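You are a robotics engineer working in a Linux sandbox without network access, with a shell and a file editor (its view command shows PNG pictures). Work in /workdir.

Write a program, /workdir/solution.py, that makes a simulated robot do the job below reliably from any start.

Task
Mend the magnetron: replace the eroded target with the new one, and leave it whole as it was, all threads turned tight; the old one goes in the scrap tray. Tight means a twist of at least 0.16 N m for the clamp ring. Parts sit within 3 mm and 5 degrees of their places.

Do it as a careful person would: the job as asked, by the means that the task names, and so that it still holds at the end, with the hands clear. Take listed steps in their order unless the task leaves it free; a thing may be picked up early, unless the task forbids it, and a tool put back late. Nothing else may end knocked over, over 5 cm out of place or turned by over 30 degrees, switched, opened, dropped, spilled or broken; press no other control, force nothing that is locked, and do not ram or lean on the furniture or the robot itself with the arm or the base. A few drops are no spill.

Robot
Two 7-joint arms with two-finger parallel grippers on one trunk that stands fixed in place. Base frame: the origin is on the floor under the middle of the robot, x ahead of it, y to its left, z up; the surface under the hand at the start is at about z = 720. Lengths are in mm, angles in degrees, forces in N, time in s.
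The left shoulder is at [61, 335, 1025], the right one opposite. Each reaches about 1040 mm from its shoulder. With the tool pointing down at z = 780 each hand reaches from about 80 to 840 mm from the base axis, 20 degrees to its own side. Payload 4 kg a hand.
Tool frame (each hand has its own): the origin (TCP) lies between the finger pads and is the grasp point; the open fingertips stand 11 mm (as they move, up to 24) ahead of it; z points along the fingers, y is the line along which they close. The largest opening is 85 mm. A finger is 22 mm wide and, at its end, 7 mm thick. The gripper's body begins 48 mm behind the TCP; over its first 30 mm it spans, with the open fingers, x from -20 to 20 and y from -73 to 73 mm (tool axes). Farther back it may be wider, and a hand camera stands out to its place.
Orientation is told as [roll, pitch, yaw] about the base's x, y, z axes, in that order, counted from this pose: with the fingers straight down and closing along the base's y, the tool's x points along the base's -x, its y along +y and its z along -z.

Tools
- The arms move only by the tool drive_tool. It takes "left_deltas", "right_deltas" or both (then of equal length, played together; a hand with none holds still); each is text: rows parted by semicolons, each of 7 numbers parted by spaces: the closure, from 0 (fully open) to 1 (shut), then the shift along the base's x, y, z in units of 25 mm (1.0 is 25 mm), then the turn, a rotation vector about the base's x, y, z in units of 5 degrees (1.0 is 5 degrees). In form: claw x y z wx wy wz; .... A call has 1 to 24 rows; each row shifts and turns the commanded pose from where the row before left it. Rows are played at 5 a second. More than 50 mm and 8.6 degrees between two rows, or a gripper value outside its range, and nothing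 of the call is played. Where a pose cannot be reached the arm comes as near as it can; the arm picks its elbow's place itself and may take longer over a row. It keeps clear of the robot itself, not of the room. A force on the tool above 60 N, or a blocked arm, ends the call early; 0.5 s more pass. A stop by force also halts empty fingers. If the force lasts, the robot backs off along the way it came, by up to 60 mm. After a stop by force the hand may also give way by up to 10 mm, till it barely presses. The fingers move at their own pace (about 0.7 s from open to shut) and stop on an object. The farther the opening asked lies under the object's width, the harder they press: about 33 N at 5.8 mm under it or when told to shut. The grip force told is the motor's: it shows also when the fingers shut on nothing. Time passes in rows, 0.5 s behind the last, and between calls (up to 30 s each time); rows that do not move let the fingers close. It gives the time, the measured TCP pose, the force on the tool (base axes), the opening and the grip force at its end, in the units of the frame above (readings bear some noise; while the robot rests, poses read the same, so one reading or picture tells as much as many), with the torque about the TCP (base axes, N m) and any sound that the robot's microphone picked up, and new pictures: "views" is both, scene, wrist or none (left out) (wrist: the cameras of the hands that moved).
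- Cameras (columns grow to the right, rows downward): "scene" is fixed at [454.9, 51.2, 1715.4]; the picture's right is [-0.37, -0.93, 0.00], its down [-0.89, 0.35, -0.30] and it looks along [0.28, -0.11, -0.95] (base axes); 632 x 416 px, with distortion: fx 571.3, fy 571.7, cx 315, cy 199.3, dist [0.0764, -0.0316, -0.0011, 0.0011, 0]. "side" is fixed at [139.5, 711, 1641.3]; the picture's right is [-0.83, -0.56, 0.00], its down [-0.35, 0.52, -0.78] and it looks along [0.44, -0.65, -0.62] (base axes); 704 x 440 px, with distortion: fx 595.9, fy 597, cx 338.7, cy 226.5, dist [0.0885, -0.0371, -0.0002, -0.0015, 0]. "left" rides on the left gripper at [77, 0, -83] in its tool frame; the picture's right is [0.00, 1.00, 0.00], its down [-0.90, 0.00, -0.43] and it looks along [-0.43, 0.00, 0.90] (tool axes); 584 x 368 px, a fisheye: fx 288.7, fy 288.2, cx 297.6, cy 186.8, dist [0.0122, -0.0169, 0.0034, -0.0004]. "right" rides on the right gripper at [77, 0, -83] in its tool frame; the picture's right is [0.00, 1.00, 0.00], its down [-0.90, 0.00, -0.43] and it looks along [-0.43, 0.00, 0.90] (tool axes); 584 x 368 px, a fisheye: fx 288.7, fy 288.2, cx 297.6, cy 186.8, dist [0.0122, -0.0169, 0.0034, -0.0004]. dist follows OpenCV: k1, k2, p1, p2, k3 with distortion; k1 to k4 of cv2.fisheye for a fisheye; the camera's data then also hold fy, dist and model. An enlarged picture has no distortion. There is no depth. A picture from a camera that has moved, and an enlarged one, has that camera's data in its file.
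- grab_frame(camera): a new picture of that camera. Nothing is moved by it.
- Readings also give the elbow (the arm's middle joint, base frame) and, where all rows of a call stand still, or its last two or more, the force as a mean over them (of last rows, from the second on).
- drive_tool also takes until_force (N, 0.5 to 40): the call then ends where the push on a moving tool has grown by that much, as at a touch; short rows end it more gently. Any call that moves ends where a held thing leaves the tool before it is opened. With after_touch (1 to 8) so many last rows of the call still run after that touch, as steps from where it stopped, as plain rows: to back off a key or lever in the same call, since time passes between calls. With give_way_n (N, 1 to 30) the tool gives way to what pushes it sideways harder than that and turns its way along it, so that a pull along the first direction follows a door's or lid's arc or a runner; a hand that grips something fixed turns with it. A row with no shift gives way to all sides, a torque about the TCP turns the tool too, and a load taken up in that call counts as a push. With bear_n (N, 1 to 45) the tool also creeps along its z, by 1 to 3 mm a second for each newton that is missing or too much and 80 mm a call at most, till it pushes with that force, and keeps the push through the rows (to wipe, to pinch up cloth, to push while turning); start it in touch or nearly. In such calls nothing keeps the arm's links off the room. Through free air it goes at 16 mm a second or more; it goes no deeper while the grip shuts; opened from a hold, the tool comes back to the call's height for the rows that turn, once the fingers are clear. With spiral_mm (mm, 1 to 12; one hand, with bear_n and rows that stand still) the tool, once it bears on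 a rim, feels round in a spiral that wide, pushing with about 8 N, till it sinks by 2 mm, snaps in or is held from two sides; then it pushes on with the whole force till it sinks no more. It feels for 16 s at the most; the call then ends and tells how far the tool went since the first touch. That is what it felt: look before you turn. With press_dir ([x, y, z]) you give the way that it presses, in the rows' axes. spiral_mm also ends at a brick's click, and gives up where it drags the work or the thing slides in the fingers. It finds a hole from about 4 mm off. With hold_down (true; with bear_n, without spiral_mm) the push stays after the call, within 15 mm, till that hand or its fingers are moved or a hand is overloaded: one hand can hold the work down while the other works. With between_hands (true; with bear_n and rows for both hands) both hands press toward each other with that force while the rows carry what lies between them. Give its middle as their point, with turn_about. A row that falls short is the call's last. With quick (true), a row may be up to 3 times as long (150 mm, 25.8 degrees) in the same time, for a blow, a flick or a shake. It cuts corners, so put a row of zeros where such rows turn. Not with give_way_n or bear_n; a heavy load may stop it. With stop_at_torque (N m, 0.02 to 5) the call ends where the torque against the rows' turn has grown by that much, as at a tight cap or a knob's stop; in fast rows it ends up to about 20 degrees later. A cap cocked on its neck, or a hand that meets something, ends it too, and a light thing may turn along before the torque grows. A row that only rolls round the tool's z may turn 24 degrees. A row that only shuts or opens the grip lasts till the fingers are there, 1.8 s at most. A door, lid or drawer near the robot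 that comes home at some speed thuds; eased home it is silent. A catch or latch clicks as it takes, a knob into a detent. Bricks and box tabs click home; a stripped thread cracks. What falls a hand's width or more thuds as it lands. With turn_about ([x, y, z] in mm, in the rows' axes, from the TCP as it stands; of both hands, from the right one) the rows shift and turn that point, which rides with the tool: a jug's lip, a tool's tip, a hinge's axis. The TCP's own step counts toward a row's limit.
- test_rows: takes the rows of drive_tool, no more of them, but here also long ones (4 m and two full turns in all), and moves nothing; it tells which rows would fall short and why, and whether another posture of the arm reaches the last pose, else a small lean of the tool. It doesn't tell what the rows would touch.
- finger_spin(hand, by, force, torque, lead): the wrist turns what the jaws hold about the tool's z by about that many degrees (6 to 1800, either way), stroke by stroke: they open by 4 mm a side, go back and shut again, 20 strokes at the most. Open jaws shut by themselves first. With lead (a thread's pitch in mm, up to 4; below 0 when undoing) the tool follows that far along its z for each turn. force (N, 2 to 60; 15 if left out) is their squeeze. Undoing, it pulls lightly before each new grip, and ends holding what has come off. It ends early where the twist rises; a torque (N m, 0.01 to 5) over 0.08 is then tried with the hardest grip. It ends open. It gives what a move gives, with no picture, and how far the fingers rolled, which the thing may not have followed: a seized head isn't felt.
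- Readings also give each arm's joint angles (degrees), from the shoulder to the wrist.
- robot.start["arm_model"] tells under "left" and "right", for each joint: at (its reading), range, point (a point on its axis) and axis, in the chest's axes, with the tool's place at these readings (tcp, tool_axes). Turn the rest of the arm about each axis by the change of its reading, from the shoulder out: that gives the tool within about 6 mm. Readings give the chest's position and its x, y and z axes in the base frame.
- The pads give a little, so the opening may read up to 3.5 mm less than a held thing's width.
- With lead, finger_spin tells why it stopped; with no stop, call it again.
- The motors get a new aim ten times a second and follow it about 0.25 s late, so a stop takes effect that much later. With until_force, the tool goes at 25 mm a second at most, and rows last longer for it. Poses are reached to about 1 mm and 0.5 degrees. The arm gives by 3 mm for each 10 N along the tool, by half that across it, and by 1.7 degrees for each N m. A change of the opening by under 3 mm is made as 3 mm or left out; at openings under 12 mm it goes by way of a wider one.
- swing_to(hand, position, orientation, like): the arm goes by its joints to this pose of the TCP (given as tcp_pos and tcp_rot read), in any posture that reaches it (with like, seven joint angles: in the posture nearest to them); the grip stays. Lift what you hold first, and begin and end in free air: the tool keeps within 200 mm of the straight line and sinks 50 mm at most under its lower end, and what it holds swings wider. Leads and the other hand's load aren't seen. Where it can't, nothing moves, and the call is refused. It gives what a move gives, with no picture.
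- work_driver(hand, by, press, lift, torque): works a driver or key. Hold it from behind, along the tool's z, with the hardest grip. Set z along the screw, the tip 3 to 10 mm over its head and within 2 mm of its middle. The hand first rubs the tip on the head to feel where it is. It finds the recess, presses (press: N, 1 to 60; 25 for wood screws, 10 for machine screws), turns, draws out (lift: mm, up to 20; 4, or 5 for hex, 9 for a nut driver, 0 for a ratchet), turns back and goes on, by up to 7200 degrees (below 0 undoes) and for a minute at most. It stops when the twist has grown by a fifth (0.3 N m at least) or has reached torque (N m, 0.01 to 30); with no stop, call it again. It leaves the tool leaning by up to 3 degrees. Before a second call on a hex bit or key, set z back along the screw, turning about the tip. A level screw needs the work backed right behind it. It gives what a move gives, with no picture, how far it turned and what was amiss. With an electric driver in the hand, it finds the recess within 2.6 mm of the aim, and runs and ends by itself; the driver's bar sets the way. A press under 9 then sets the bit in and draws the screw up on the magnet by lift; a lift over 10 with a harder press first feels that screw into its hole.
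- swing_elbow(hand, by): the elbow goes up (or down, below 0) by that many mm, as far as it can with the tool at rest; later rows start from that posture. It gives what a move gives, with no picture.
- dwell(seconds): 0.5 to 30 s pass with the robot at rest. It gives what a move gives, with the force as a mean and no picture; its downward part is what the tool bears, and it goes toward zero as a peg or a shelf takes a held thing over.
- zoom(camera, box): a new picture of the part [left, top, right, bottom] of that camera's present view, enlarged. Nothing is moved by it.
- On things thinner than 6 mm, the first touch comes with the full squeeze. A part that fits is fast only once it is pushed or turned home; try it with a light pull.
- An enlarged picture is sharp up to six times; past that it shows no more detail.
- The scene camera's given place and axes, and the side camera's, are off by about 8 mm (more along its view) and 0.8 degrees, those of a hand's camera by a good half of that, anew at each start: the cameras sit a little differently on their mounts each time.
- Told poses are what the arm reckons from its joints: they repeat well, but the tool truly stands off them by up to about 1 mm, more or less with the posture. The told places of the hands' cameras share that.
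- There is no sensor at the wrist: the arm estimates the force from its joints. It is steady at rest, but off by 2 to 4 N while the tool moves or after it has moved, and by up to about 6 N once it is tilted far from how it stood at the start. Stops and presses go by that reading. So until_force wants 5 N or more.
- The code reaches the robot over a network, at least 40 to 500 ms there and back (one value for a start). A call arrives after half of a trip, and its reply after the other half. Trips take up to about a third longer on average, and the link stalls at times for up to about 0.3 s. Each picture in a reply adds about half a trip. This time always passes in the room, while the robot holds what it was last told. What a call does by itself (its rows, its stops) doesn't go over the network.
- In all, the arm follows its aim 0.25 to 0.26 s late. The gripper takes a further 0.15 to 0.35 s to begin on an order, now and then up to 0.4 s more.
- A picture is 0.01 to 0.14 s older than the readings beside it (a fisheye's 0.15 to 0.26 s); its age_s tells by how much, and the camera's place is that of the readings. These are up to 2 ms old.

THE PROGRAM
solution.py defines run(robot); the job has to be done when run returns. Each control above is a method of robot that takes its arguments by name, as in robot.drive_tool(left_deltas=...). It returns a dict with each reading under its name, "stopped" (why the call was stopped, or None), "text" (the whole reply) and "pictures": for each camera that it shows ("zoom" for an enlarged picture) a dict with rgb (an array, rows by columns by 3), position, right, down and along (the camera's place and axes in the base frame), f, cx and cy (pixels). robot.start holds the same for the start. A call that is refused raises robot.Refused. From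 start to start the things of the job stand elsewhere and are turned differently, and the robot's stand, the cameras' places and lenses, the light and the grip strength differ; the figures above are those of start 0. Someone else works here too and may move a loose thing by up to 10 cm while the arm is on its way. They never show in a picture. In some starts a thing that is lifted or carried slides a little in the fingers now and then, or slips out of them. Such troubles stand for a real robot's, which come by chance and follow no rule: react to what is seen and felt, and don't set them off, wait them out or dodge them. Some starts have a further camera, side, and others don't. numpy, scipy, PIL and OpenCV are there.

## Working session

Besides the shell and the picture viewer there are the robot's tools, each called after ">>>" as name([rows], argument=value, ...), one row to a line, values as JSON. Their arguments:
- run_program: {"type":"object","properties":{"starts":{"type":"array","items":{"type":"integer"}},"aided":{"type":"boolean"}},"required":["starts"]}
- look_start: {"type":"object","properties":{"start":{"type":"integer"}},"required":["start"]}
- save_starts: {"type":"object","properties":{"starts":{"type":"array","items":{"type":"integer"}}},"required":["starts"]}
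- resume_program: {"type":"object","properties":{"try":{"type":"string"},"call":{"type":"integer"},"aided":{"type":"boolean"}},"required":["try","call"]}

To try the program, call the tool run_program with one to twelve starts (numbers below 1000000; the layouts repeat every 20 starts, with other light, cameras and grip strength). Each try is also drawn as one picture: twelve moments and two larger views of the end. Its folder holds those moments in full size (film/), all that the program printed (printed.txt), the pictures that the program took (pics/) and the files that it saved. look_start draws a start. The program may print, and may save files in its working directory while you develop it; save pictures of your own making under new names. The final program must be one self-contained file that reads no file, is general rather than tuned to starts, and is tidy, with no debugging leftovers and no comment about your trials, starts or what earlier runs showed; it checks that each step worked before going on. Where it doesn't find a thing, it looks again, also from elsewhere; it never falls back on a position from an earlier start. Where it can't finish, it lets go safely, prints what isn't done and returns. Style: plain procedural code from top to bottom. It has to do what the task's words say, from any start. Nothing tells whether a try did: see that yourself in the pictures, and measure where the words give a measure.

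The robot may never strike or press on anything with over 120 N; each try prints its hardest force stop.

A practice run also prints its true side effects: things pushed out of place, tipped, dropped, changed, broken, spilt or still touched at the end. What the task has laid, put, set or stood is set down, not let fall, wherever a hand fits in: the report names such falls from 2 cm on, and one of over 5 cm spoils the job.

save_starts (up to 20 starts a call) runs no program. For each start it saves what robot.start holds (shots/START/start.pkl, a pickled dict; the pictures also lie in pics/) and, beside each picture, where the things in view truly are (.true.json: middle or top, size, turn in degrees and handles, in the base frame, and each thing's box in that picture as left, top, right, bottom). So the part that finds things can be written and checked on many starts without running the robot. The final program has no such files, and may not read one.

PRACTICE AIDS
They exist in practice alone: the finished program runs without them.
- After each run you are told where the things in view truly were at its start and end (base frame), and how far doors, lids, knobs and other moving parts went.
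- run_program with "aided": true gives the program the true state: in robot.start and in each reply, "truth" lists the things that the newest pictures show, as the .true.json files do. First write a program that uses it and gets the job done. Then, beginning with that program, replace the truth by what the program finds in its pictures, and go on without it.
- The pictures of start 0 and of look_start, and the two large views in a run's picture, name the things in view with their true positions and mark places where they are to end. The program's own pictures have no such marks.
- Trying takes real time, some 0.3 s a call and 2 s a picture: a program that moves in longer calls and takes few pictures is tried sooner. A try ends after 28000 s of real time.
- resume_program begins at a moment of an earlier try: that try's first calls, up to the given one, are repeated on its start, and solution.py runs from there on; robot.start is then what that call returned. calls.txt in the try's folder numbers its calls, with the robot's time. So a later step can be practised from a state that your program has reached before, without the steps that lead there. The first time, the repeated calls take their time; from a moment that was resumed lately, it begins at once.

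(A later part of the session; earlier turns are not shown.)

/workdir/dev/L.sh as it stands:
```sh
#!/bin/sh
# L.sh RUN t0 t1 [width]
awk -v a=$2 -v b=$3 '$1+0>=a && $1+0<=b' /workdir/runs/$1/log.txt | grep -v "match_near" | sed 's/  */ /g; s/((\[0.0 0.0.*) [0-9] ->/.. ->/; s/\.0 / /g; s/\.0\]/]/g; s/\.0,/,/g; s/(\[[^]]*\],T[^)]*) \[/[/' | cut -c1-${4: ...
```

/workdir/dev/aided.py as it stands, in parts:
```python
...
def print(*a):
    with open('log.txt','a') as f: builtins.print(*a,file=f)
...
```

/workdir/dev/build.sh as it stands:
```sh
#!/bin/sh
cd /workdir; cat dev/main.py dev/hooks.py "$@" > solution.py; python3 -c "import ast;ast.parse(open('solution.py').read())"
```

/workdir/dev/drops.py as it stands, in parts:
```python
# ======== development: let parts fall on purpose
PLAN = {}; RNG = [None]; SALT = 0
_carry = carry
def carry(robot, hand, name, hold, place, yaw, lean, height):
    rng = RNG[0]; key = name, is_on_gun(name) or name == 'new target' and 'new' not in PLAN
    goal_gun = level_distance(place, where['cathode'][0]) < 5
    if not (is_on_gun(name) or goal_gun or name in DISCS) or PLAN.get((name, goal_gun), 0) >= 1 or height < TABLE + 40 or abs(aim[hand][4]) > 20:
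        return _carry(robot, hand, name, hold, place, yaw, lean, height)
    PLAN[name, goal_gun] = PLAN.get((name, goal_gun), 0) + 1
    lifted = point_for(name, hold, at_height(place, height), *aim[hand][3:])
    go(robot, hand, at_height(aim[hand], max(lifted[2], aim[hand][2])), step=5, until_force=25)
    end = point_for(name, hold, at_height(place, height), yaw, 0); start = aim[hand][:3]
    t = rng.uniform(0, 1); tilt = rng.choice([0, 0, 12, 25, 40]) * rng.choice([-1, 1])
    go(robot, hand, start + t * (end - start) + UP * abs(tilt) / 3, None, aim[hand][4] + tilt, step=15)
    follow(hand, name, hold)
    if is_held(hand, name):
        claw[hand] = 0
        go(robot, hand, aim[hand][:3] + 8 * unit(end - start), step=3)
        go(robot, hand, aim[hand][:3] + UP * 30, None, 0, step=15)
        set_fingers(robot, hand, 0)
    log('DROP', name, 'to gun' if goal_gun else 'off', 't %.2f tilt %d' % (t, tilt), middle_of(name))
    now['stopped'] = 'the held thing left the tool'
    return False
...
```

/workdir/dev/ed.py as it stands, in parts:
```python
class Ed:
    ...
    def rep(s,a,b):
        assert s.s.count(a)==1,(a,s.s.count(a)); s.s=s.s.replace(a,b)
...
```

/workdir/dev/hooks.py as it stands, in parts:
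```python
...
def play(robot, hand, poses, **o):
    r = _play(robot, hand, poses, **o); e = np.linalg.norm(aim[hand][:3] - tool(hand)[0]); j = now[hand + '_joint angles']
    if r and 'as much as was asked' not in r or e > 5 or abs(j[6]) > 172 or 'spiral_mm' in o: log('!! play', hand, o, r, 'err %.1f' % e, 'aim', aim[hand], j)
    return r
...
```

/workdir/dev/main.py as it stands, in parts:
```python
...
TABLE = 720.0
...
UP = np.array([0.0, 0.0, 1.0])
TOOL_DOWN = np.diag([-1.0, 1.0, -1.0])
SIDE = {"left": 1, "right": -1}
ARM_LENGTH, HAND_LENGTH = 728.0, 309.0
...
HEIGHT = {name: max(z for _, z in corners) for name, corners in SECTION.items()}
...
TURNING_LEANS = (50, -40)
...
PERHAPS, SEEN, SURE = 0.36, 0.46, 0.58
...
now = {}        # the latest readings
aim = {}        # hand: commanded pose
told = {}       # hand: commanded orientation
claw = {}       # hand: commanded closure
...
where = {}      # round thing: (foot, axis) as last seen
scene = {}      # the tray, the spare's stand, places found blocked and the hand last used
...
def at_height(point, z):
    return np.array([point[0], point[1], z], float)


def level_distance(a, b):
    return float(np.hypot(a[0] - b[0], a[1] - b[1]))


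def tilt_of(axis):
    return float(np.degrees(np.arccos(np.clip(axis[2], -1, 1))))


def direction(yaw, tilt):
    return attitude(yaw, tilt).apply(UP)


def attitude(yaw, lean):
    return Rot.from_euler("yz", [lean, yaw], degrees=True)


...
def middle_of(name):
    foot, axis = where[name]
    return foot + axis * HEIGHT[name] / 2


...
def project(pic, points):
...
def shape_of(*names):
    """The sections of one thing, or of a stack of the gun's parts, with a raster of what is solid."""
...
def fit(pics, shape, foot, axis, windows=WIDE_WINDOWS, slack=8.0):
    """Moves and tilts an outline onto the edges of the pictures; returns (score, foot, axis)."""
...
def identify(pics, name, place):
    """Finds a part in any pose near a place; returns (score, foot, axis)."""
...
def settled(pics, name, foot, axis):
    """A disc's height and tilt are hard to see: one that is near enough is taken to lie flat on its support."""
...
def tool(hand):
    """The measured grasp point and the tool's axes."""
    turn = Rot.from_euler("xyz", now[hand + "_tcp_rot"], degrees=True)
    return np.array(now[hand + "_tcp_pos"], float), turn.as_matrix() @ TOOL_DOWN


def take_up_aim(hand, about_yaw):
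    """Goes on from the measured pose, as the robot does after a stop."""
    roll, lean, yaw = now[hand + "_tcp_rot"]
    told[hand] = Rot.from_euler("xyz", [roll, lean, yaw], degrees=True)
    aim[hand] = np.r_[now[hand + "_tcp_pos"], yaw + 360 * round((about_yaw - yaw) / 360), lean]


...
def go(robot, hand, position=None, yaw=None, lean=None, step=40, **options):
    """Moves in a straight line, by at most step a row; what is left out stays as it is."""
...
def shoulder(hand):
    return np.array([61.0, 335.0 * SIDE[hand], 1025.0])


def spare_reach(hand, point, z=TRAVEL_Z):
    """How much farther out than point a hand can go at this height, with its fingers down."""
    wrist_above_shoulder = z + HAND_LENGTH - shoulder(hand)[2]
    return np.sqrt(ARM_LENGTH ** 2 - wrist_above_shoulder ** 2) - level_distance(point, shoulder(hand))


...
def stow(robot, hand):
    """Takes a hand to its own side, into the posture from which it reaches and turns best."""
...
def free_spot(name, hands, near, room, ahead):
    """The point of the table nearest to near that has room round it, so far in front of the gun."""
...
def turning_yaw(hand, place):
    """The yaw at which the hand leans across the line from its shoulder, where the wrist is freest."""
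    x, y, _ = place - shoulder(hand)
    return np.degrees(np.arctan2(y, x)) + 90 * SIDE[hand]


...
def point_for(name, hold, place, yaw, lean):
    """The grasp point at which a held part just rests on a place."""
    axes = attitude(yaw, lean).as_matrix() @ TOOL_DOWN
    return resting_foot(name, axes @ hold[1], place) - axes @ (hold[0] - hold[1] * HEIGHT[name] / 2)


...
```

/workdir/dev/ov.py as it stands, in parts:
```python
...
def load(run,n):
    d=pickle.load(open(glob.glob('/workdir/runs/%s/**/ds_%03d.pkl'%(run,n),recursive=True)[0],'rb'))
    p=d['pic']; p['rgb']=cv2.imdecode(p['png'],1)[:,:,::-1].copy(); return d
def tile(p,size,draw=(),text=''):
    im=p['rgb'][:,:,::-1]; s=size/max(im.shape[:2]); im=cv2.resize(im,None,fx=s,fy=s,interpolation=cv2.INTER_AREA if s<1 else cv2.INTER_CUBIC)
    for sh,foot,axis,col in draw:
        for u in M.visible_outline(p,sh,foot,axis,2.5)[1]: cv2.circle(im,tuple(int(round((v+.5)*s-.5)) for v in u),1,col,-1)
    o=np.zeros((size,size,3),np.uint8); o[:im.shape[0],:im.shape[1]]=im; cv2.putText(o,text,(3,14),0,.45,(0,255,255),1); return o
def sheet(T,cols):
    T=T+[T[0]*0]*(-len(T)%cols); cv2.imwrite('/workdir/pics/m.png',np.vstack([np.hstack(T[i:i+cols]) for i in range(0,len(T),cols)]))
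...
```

View /workdir/pics/m.png

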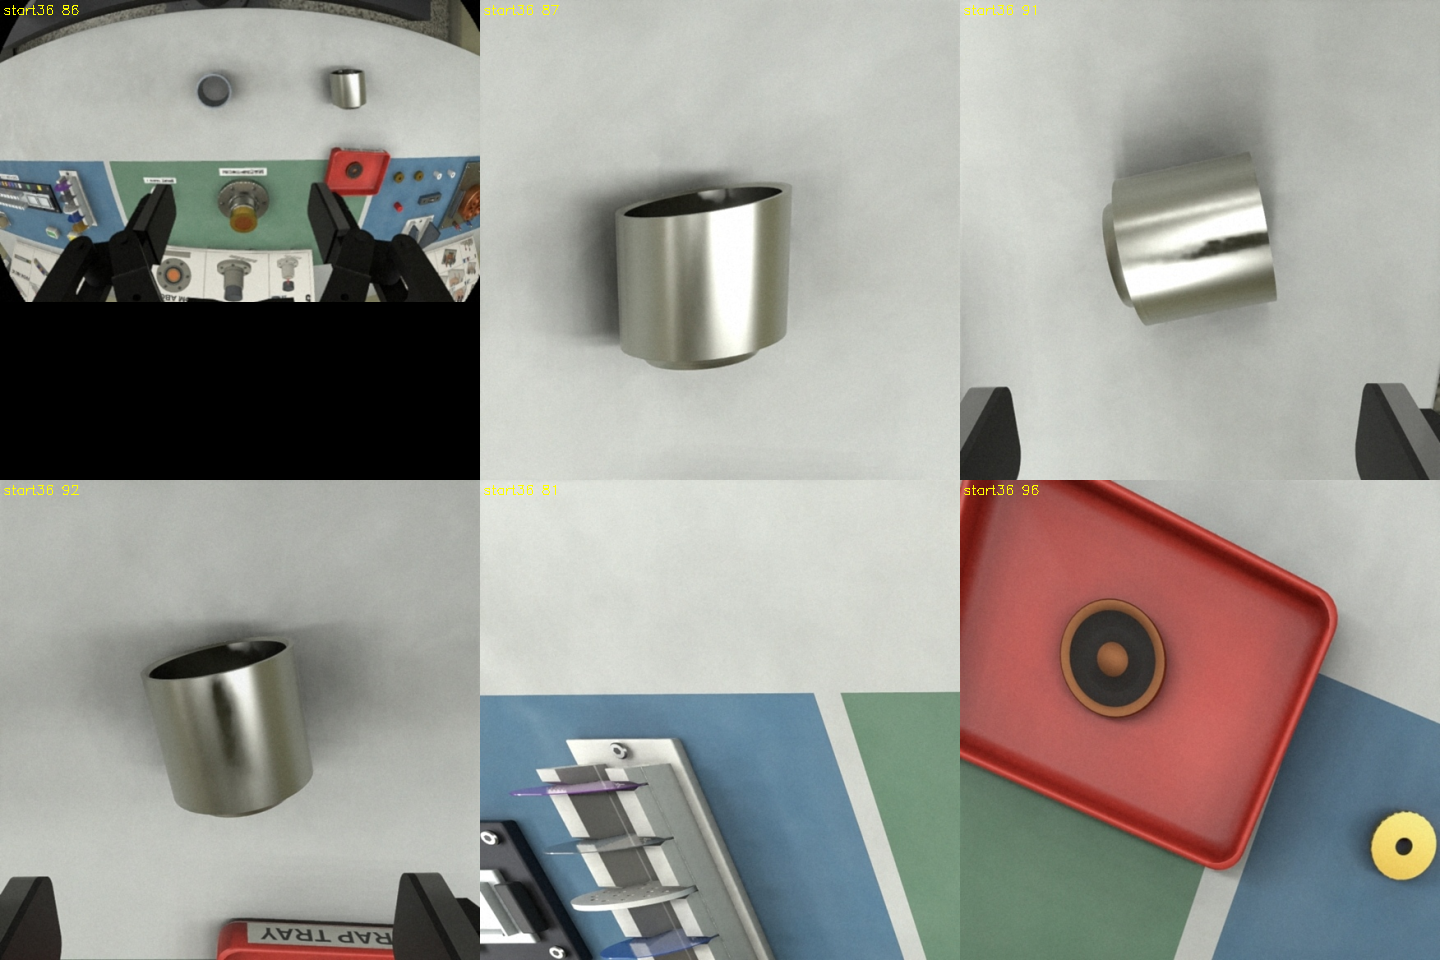

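```bash
cd /workdir; cat > dev/u7.py <<'EOF'
import glob,re,sys,collections,numpy as np
sys.path.insert(0,'dev'); import main as M
R=collections.defaultdict(list)
for d in sorted(sum([glob.glob('runs/%s*/log.txt'%a) for a in sys.argv[1:]],[])):
    L=open(d).read().split('\n')
    for i,l in enumerate(L):
        m=re.search(r'identify \(\{\},\{\}\) ([a-z ]+) \[.*-> \(([\d.]+),\[([^\]]*)\],T([\d.]+)@(-?\d+)',l)
        if not m: continue
        n=m.group(1); s=float(m.group(2)); foot=np.array(m.group(3).split(),float); ax=M.direction(float(m.group(5)),float(m.group(4)))
        t=re.search(r'TRUE \[([^\]]*)\] tilt (\d+)',L[i+1])
        e=np.linalg.norm(foot+ax*M.HEIGHT[n]/2-np.array(t.group(1).split(','),float)) if t else 999
        R[n,e<8].append((s,round(float(m.group(4))),d[5:16]+':'+l[:6].strip()))
for k in sorted(R):
    v=sorted(R[k],reverse=not k[1]); print(k,len(v),v[:6])
EOF
python3 dev/u7.py 017 018 019; sh dev/L.sh 019_start38 191 330 180 | grep -v stow | head -40
```

```text
('chimney', False) 34 [(0.74, 180, '019_start33:157.6'), (0.7, 180, '019_start33:122.9'), (0.68, 180, '019_start35:1623.9'), (0.36, 86, '019_start34:438.8'), (0.35, 68, '019_start34:240.8'), (0.34, 87, '019_start34:252.3')]
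('chimney', np.True_) 15 [(0.55, 85, '019_start35:115.0'), (0.56, 85, '019_start37:107.5'), (0.56, 85, '019_start37:365.6'), (0.6, 85, '019_start33:191.3'), (0.6, 85, '019_start35:158.1'), (0.6, 85, '019_start36:268.6')]
('new target', np.False_) 19 [(0.45, 3, '017_start22:304.1'), (0.38, 108, '017_start22:507.3'), (0.36, 0, '017_start22:542.0'), (0.35, 90, '017_start22:380.5'), (0.33, 95, '017_start29:50.1'), (0.33, 90, '017_start22:348.0')]
('new target', np.True_) 29 [(0.5, 2, '017_start27:417.9'), (0.5, 13, '017_start28:75.3'), (0.51, 4, '017_start22:254.1'), (0.53, 12, '017_start22:46.5'), (0.59, 1, '019_start36:770.2'), (0.6, 2, '017_start28:292.9')]
('old target', np.False_) 1 [(0.04, 157, '019_start35:572.5')]
('old target', np.True_) 9 [(0.54, 90, '019_start33:537.1'), (0.56, 90, '019_start33:557.4'), (0.59, 2, '017_start27:290.4'), (0.6, 177, '019_start35:600.3'), (0.62, 2, '017_start27:314.9'), (0.63, 0, '017_start23:304.8')]
('ring', np.False_) 4 [(0.69, 180, '019_start36:562.1'), (0.12, 69, '019_start36:842.3'), (0.09, 107, '019_start36:488.0'), (0.09, 59, '019_start35:857.4')]
('ring', np.True_) 8 [(0.57, 90, '019_start36:597.6'), (0.6, 0, '019_start35:528.9'), (0.6, 90, '019_start35:968.4'), (0.62, 1, '019_start36:872.0'), (0.65, 1, '019_start33:500.5'), (0.69, 179, '019_start35:927.3')]
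('shield', np.False_) 44 [(0.32, 93, '019_start37:897.9'), (0.31, 96, '019_start38:654.5'), (0.31, 90, '019_start36:1414.6'), (0.31, 88, '019_start38:539.4'), (0.31, 88, '019_start35:1336.0'), (0.3, 93, '019_start36:1373.9')]
('shield', np.True_) 19 [(0.44, 88, '019_start36:1136.3'), (0.44, 88, '019_start38:295.1'), (0.44, 89, '019_start37:661.0'), (0.45, 88, '019_start38:241.8'), (0.45, 88, '019_start38:586.6'), (0.45, 90, '019_start38:481.7')]
 191.2 DROP shield off t 0.86 tilt -25 [460.1 -68.1 842.4]
 196.6 deliver -> False op 71.4 F [1.6, 0.1, 1.6] p [449.1, -75.5, 929.9] r [-0.3, 0, -0.1] j7 106.9 
 196.6 glance left shield -> False mid [489.3 -68.1 740] T90.0@0 TRUE [550, 60, 775] tilt 0 
 201.6 pic 24
 205 pic 25
 205 identify ({},{}) shield [489.3 -68.1 740] -> (0.15,[559.6 -53.1 763.9],T91.5@-176) (6s)
 205 examine left shield [489.3 -68.1 740] -> False mid [489.3 -68.1 740] T90.0@0 TRUE [543, -68, 749] tilt 90 
 214.5 pic 26
 214.5 likely_places {} {} .. -> ([555.4 71.4 749.2],[477.4 152.4 749.2],[480.4 365.4 749.6],[540.4 -69.6 749.6],[486.4 197.4 749.6],[450.4 50.4 749.6],[ 537.4 -117.6 749.2],[ 480.
 219 pic 27
 219 identify ({}) shield [480.4 365.4 749.6] -> (0.28,[487.4 344.4 737.1],T37.9@99) 
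 222.4 pic 28
 222.4 identify ({}) shield [540.4 -69.6 749.6] -> (0.44,[513.1 -69.2 749.5],T89.8@3) (3s)
 227 pic 29
 227 identify ({}) shield [486.4 197.4 749.6] -> (0.18,[477.9 167.1 755.6],T105.9@74) 
 230.9 pic 30
 230.9 identify ({}) shield [450.4 50.4 749.6] -> (0.36,[443.4 40.6 785.9],T105.2@-97) 
 238.4 pic 31
 241.8 pic 32
 241.8 identify ({},{}) shield [542.3 -67.6 749.6] -> (0.45,[514.2 -68.9 747.8],T88.2@3) (10s)
 241.8 examine left shield [542.3 -67.6 749.6] -> False mid [489.3 -68.1 740] T90.0@0 TRUE [543, -68, 749] tilt 90 
 252.6 pic 33
 255.9 pic 34
 255.9 identify ({},{}) shield [439.6 12.7 778.2] -> (0.23,[443.2 48.2 756.9],T87.4@-99) (8s)
 255.9 examine left shield [439.6 12.7 778.2] -> False mid [489.3 -68.1 740] T90.0@0 TRUE [543, -68, 749] tilt 90 
 266.2 pic 35
 266.2 likely_places {} {} .. -> ([557.3 61.3 749.2],[746.3 -4.7 749.2],[479.3 154.3 773.2],[ 485.3 -253.7 749.6],[485.3 370.3 749.6],[539.3 -55.7 749.6],[ 485.3 -163.7 749.6],[485
 271 pic 36
 271 identify ({}) shield [ 485.3 -253.7 749.6] -> (0.45,[ 517.3 -244.5 757.4],T88.8@179) (5s)
 275 pic 37
 275 identify ({}) shield [485.3 370.3 749.6] -> (0.35,[489.7 387.1 776.1],T126.6@-90) (4s)
 279 pic 38
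 279 identify ({}) shield [539.3 -55.7 749.6] -> (0.47,[512.4 -69.3 750.9],T90.0@3) (4s)
 283.7 pic 39
 283.7 identify ({}) shield [ 485.3 -163.7 749.6] -> (0.36,[ 510.8 -165.1 746.7],T88.8@179) (3s)
 291.7 pic 40
 295.1 pic 41
 295.1 identify ({},{}) shield [541.6 -67.7 750.9] -> (0.44,[514.2 -69.1 747.8],T88.2@3) (7s)
 295.1 examine left shield [541.6 -67.7 750.9] -> False mid [489.3 -68.1 740] T90.0@0 TRUE [543, -68, 749] tilt 90 
 295.1 > calibrate right
```

```bash
cd /workdir; cat > dev/u8.py <<'EOF'
import sys; sys.path.insert(0,'dev')
from ov import *
T=[]
for run,ns,place in (('019_start36',(91,92),[314.3,283.7,750.2]),('019_start38',(31,32),[542.3,-67.6,749.6]),('019_start37',(57,58),[279.4,-322.9,748.6])):
    D=[load(run,n) for n in ns]; M.where.clear(); M.where.update(D[0]['where']); M.scene.update(D[0]['scene'])
    pics=[d['pic'] for d in D]; s,f,a=M.identify(pics,'shield',np.array(place)); sh=M.shape_of('shield')
    print(run,s,f+a*29.25,M.tilt_of(a),[t for t in D[1]['truth'] if t['name']=='ground shield'])
    for p in pics:
        c=M.project(p,f+a*29).astype(int); r=190; q=dict(p); x0,y0=max(0,c[0]-r),max(0,c[1]-r); q['rgb']=p['rgb'][y0:y0+2*r,x0:x0+2*r]; q['cx']-=x0; q['cy']-=y0
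        print(p['rgb'].shape)
        T.append(tile(q,480,[(sh,f,a,(0,0,255))],'%.2f'%M.fit([p],sh,f,a,M.NARROW_WINDOWS,2)[0]))
sheet(T,3)
EOF
python3 dev/u8.py
```

```text
019_start36 0.43945449988314444 [316.3732693  283.52800478 748.9285806 ] 88.17218870616861 [{'name': 'ground shield', 'centre': [316.0, 284.0, 750.0], 'size': [59.0, 59.0, 58.0], 'yaw': -79.0, 'tilt': 90, 'foot_top_z': [713.0, 786.0]}]
(584, 584, 3)
(584, 584, 3)
019_start38 0.44567215592499887 [543.38608561 -67.34404029 748.70736358] 88.1769535383966 [{'name': 'ground shield', 'centre': [543.0, -68.0, 749.0], 'size': [59.0, 59.0, 58.0], 'yaw': -87.0, 'tilt': 90, 'foot_top_z': [717.0, 782.0]}]
(584, 584, 3)
(584, 584, 3)
019_start37 0.44026286387774904 [ 283.23558509 -327.34241652  748.45858209] 88.66376560603976 [{'name': 'ground shield', 'centre': [281.0, -328.0, 750.0], 'size': [59.0, 59.0, 58.0], 'yaw': -71.0, 'tilt': 90, 'foot_top_z': [709.0, 790.0]}]
(584, 584, 3)
(584, 584, 3)
```

View /workdir/pics/m.png

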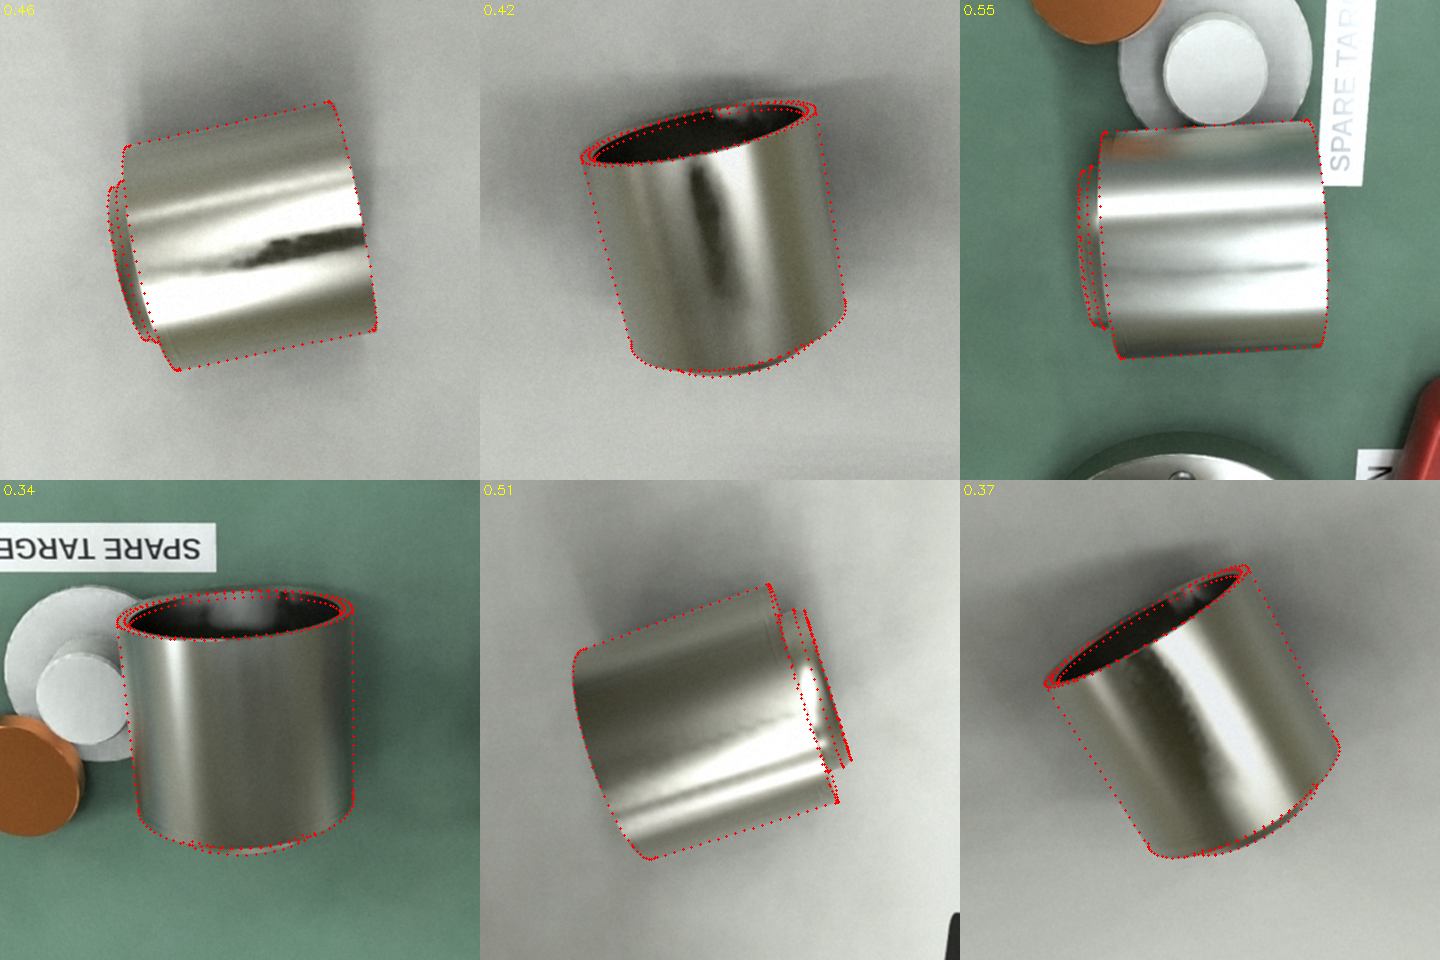

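```bash
cd /workdir; cat > dev/x_turn.py <<'EOF'

def run(robot):
    now.update(robot.start)
    scene.update(hand=None, stand=[], blocked=[])
    for hand in SIDE:
        take_up_aim(hand, 0); claw[hand] = 0
        stow(robot, hand)
    hand = 'left'
    go(robot, hand, [480, 60, 900], 30, 0)
    for x in (280, 320, 360, 410, 460, 520):
        line = []
        for y in range(-240, 361, 40):
            spot = np.array([x, y, TABLE]); yaw = turning_yaw(hand, spot)
            poses = [np.r_[spot + 150 * UP, yaw, 0]]
            for lean in TURNING_LEANS:
                poses += [np.r_[spot + 25 * UP + 65 * direction(yaw, lean), yaw, lean], np.r_[spot + 25 * UP + 15 * direction(yaw, lean), yaw, lean]]
            poses += [np.r_[spot + 25 * UP + 65 * direction(yaw, -40), yaw, -40], np.r_[spot + 100 * UP + 65 * direction(yaw, -40), yaw, -40]]
            a, t, rows = aim[hand], told[hand], []
            for pose in poses:
                shift, turn = pose[:3] - a[:3], attitude(*pose[3:]) * t.inv()
                rows.append(" ".join("%.4f" % v for v in [0, *shift / 25, *turn.as_rotvec(degrees=True) / 5]))
                a, t = pose, attitude(*pose[3:])
            r = robot.test_rows(left_deltas=';'.join(rows))['text']
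            line.append(' . ' if 'every row' in r else r.split('(row ')[1][0] + ('j' + r.split('joint ')[1][0] if 'joint ' in r else 'ot' if 'other arm' in r else 'se' if 'meet' in r else '??'))
        print(x, ' '.join(line))
    print('   ', ' '.join('%3d' % (y / 10) for y in range(-240, 361, 40)))
EOF
cat dev/main.py dev/x_turn.py > solution.py
```

```text
(no output)
```

>>> run_program(starts=[0], aided=true)

```text
start 0: the program ran to its end; ended at 51 s after 100 calls; force stops 0; side effects: none; picture: runs/021_start0/film.png
truly, at the start (base frame, mm): target middle [590.0, -210.0, 748.0], turned -90.0 degrees; ground shield middle [600.0, -40.0, 775.0], turned -90.0 degrees; gun chimney middle [600.0, -40.0, 815.0], turned -90.0 degrees; clamp ring middle [600.0, -40.0, 784.0], turned -90.0 degrees; eroded target middle [600.0, -40.0, 786.0], turned -90.0 degrees; scrap top [746.0, -127.0, 724.0], turned -90.0 degrees; coated wafer middle [555.0, -450.0, 755.0], turned 0.0 degrees; dummy wafer middle [585.0, -450.0, 755.0], turned 0.0 degrees; baffle disc middle [615.0, -450.0, 755.0], turned 0.0 degrees; thumb nut middle [555.0, 310.0, 726.0], turned -90.0 degrees; coated wafer middle [645.0, -450.0, 755.0], turned 0.0 degrees; coated wafer middle [675.0, -450.0, 755.0], turned 0.0 degrees; thumb nut middle [555.0, 375.0, 726.0], turned -90.0 degrees
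truly, at the end (base frame, mm): target middle [590.0, -210.0, 748.0], turned -90.0 degrees; ground shield middle [600.0, -40.0, 775.0], turned -90.0 degrees; gun chimney middle [600.0, -40.0, 815.0], turned -90.0 degrees; clamp ring middle [600.0, -40.0, 784.0], turned -90.0 degrees; eroded target middle [600.0, -40.0, 786.0], turned -90.0 degrees; scrap top [746.0, -127.0, 724.0], turned -90.0 degrees; thumb nut middle [555.0, 310.0, 726.0], turned -90.0 degrees; coated wafer middle [555.0, -450.0, 755.0], turned 0.0 degrees; dummy wafer middle [585.0, -450.0, 755.0], turned 0.0 degrees; baffle disc middle [615.0, -450.0, 755.0], turned 0.0 degrees; water cap middle [640.0, 340.0, 731.0], turned -90.0 degrees; thumb nut middle [555.0, 375.0, 726.0], turned -90.0 degrees; scrap tray middle [746.0, -127.0, 732.0], turned -90.0 degrees; coated wafer middle [645.0, -450.0, 755.0], turned 0.0 degrees; coated wafer middle [675.0, -450.0, 755.0], turned 0.0 degrees; ceramic insulator middle [555.0, 445.0, 729.0], turned -90.0 degrees
280 4ot 4ot 4ot  .   .   .   .   .   .   .   .   .   .   .  4j4  . 
320 4ot 4ot 4ot  .   .   .   .   .   .   .   .   .   .   .   .   . 
360 4ot 4ot 6ot  .   .   .   .   .   .   .   .   .   .   .   .   . 
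410  .   .   .   .   .   .   .   .   .   .   .   .   .   .   .   . 
460 2j4  .   .   .   .   .   .   .   .   .   .   .   .   .   .   . 
520 1j4 2j4  .   .   .   .   .   .   .   .   .   .   .   .   .   . 
    -24 -20 -16 -12  -8  -4   0   4   8  12  16  20  24  28  32  36
```

```bash
cd /workdir; cat runs/021_start0/printed.txt | cut -c1-200
```

```text
280 4ot 4ot 4ot  .   .   .   .   .   .   .   .   .   .   .  4j4  . 
320 4ot 4ot 4ot  .   .   .   .   .   .   .   .   .   .   .   .   . 
360 4ot 4ot 6ot  .   .   .   .   .   .   .   .   .   .   .   .   . 
410  .   .   .   .   .   .   .   .   .   .   .   .   .   .   .   . 
460 2j4  .   .   .   .   .   .   .   .   .   .   .   .   .   .   . 
520 1j4 2j4  .   .   .   .   .   .   .   .   .   .   .   .   .   . 
    -24 -20 -16 -12  -8  -4   0   4   8  12  16  20  24  28  32  36
```

```bash
cd /workdir; cat dev/ed.py; PYTHONPATH=dev python3 - <<'EOF'
from ed import Ed
with Ed() as rep:
    rep('''A hand's pose is [x, y, z, yaw, lean], so that its fingers always close along a level line.''',
        '''A hand's pose is [x, y, z, yaw, lean, roll]; moves end with no roll, so the fingers close along a level line.''')
    rep('''told = {}       # hand: commanded orientation
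''','')
    rep('''def attitude(yaw, lean):
    return Rot.from_euler("yz", [lean, yaw], degrees=True)''','''def attitude(yaw, lean, roll=0):
    return Rot.from_euler("xyz", [roll, lean, yaw], degrees=True)''')
    rep('''    turn = Rot.from_euler("xyz", now[hand + "_tcp_rot"], degrees=True)
    return np.array(now[hand + "_tcp_pos"], float), turn.as_matrix() @ TOOL_DOWN''',
    '''    return np.array(now[hand + "_tcp_pos"], float), attitude(*now[hand + "_tcp_rot"][::-1]).as_matrix() @ TOOL_DOWN''')
    rep('''    """Goes on from the measured pose, as the robot does after a stop."""
    roll, lean, yaw = now[hand + "_tcp_rot"]
    told[hand] = Rot.from_euler("xyz", [roll, lean, yaw], degrees=True)
    aim[hand] = np.r_[now[hand + "_tcp_pos"], yaw + 360 * round((about_yaw - yaw) / 360), lean]''',
    '''    """Goes on from the measured pose, as the robot does after it has stopped or fallen short."""
    roll, lean, yaw = now[hand + "_tcp_rot"]
    aim[hand] = np.r_[now[hand + "_tcp_pos"], yaw + 360 * round((about_yaw - yaw) / 360), lean, roll]''')
    rep('''attitude(*pose[3:]) * told[hand].inv()''','''attitude(*pose[3:]) * attitude(*aim[hand][3:]).inv()''')
    rep('''            aim[hand], told[hand] = pose, attitude(*pose[3:])
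''','''            aim[hand] = pose
''')
    rep('''        if now["stopped"]:
            take_up_aim(hand, (first_yaw + aim[hand][3]) / 2)
            return now["stopped"]
    return None''','''        if now["stopped"] or "out of reach" in now["text"]:
            take_up_aim(hand, (first_yaw + aim[hand][3]) / 2)
            break
    return now["stopped"]''')
    rep('''start[4] if lean is None else lean]''','''start[4] if lean is None else lean, 0]''')
    rep('''    only_rolls = shift < 3 and start[4] == end[4] == 0
    count = int(np.ceil(max(1, shift / step, turn / (15 if only_rolls else 7.5))))''',
    '''    only_yaws = shift < 3 and start[4] == start[5] == end[4] == 0
    count = int(np.ceil(max(1, shift / step, turn / (15 if only_yaws else 7.5))))''')
    rep('''def is_at(hand, point):
    """Whether the hand is near a point and turned as it was told."""
    position, axes = tool(hand)
    return np.linalg.norm(position - point) < 12 and abs(axes - told[hand].as_matrix() @ TOOL_DOWN).max() < 0.1''',
    '''def is_at(hand, point, yaw, lean):
    position, axes = tool(hand)
    askew = abs(axes - attitude(yaw, lean).as_matrix() @ TOOL_DOWN).max()
    return np.linalg.norm(position - point) < 12 and askew < 0.1''')
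    rep('is_at(hand, point):\n            return','is_at(hand, point, yaw, 0):\n            return')
    rep('''    if not is_at(hand, above):
        raise RuntimeError("the %s is out of reach" % name)
''','''    if not is_at(hand, above, yaw, lean):
        stow(robot, hand)
        return False
''')
    rep('45 * direction(*aim[hand][3:])','45 * direction(*aim[hand][3:5])')
    rep('at_height(place, height), *aim[hand][3:])','at_height(place, height), *aim[hand][3:5])')
    rep('point_for(name, hold, place, *aim[hand][3:])','point_for(name, hold, place, *aim[hand][3:5])')
    rep('''def hand_for(*points):
    """The hand that best reaches all the points or else the first; the one in use is preferred."""
    for wanted in (points, points[:1]):
        margin = {hand: min(spare_reach(hand, point) for point in wanted) for hand in SIDE}
''','''def reach_margin(hand, point):
    """How far a point lies within a hand's reach, which also ends toward the shoulder."""
    return min(spare_reach(hand, point), level_distance(point, shoulder(hand)) - FOLDED_LENGTH)


def hand_for(*points):
    """The hand that best reaches all the points or else the first; the one in use is preferred."""
    for wanted in (points, points[:1]):
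        margin = {hand: min(reach_margin(hand, point) for point in wanted) for hand in SIDE}
''')
    rep('ARM_LENGTH, HAND_LENGTH = 728.0, 309.0','ARM_LENGTH, FOLDED_LENGTH, HAND_LENGTH = 728.0, 255.0, 309.0')
    rep('''def free_spot(name, hands, near, room, ahead):
    """The point of the table nearest to near that has room round it, so far in front of the gun."""
''','''def free_spot(name, near, room, ahead, is_handy):
    """The handy point of the table nearest to near that has room round it, so far in front of the gun."""
''')
    rep('''    awkward = np.array([any(not 20 < spare_reach(hand, spot) < 340 for hand in hands) for spot in spots])
''','''    awkward = np.array([not is_handy(spot) for spot in spots])
''')
    rep('''        return free_spot(name, [hand], middle_of(name), 165, 190)
    return free_spot(name, SIDE, gun - [15, 0, 0], 75, 0)''',
    '''        return free_spot(name, middle_of(name), 165, 190,
                         lambda spot: reach_margin(hand, spot) > 50 and spot[1] * SIDE[hand] > -80)
    return free_spot(name, gun - [15, 0, 0], 75, 0, lambda spot: all(reach_margin(one, spot) > 20 for one in SIDE))''')
    rep('''    if score > SEEN:
        where[name] = settled(pics, name, foot, axis)
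    return score > SEEN''','''    # The shield mirrors what is round it, so less of its outline shows.
    is_seen = score > (SEEN - 0.07 if name == "shield" else SEEN)
    if is_seen:
        where[name] = settled(pics, name, foot, axis)
    return is_seen''')
EOF
grep -n "told" dev/main.py dev/hooks.py dev/drops.py; sed -i 's/\*aim\[hand\]\[3:\])/*aim[hand][3:5])/' dev/drops.py; sed -i "s/if r and 'as much as was asked' not in r or e > 5/if r and 'as much as was asked' not in r or 'out of reach' in now['text'] or e > 5/; s/log('!! play', hand, o, r,/log('!! play', hand, o, r, 'SHORT' * ('out of reach' in now['text']),/" dev/hooks.py; sed -i 's/SALT = 0/SALT = 1/' dev/drops.py; sh dev/build.sh dev/drops.py
```

```text
class Ed:
    def __enter__(s): s.p='/workdir/dev/main.py'; s.s=open(s.p).read(); return s.rep
    def rep(s,a,b):
        assert s.s.count(a)==1,(a,s.s.count(a)); s.s=s.s.replace(a,b)
    def __exit__(s,t,*a):
        if t is None: open(s.p,'w').write(s.s)
```

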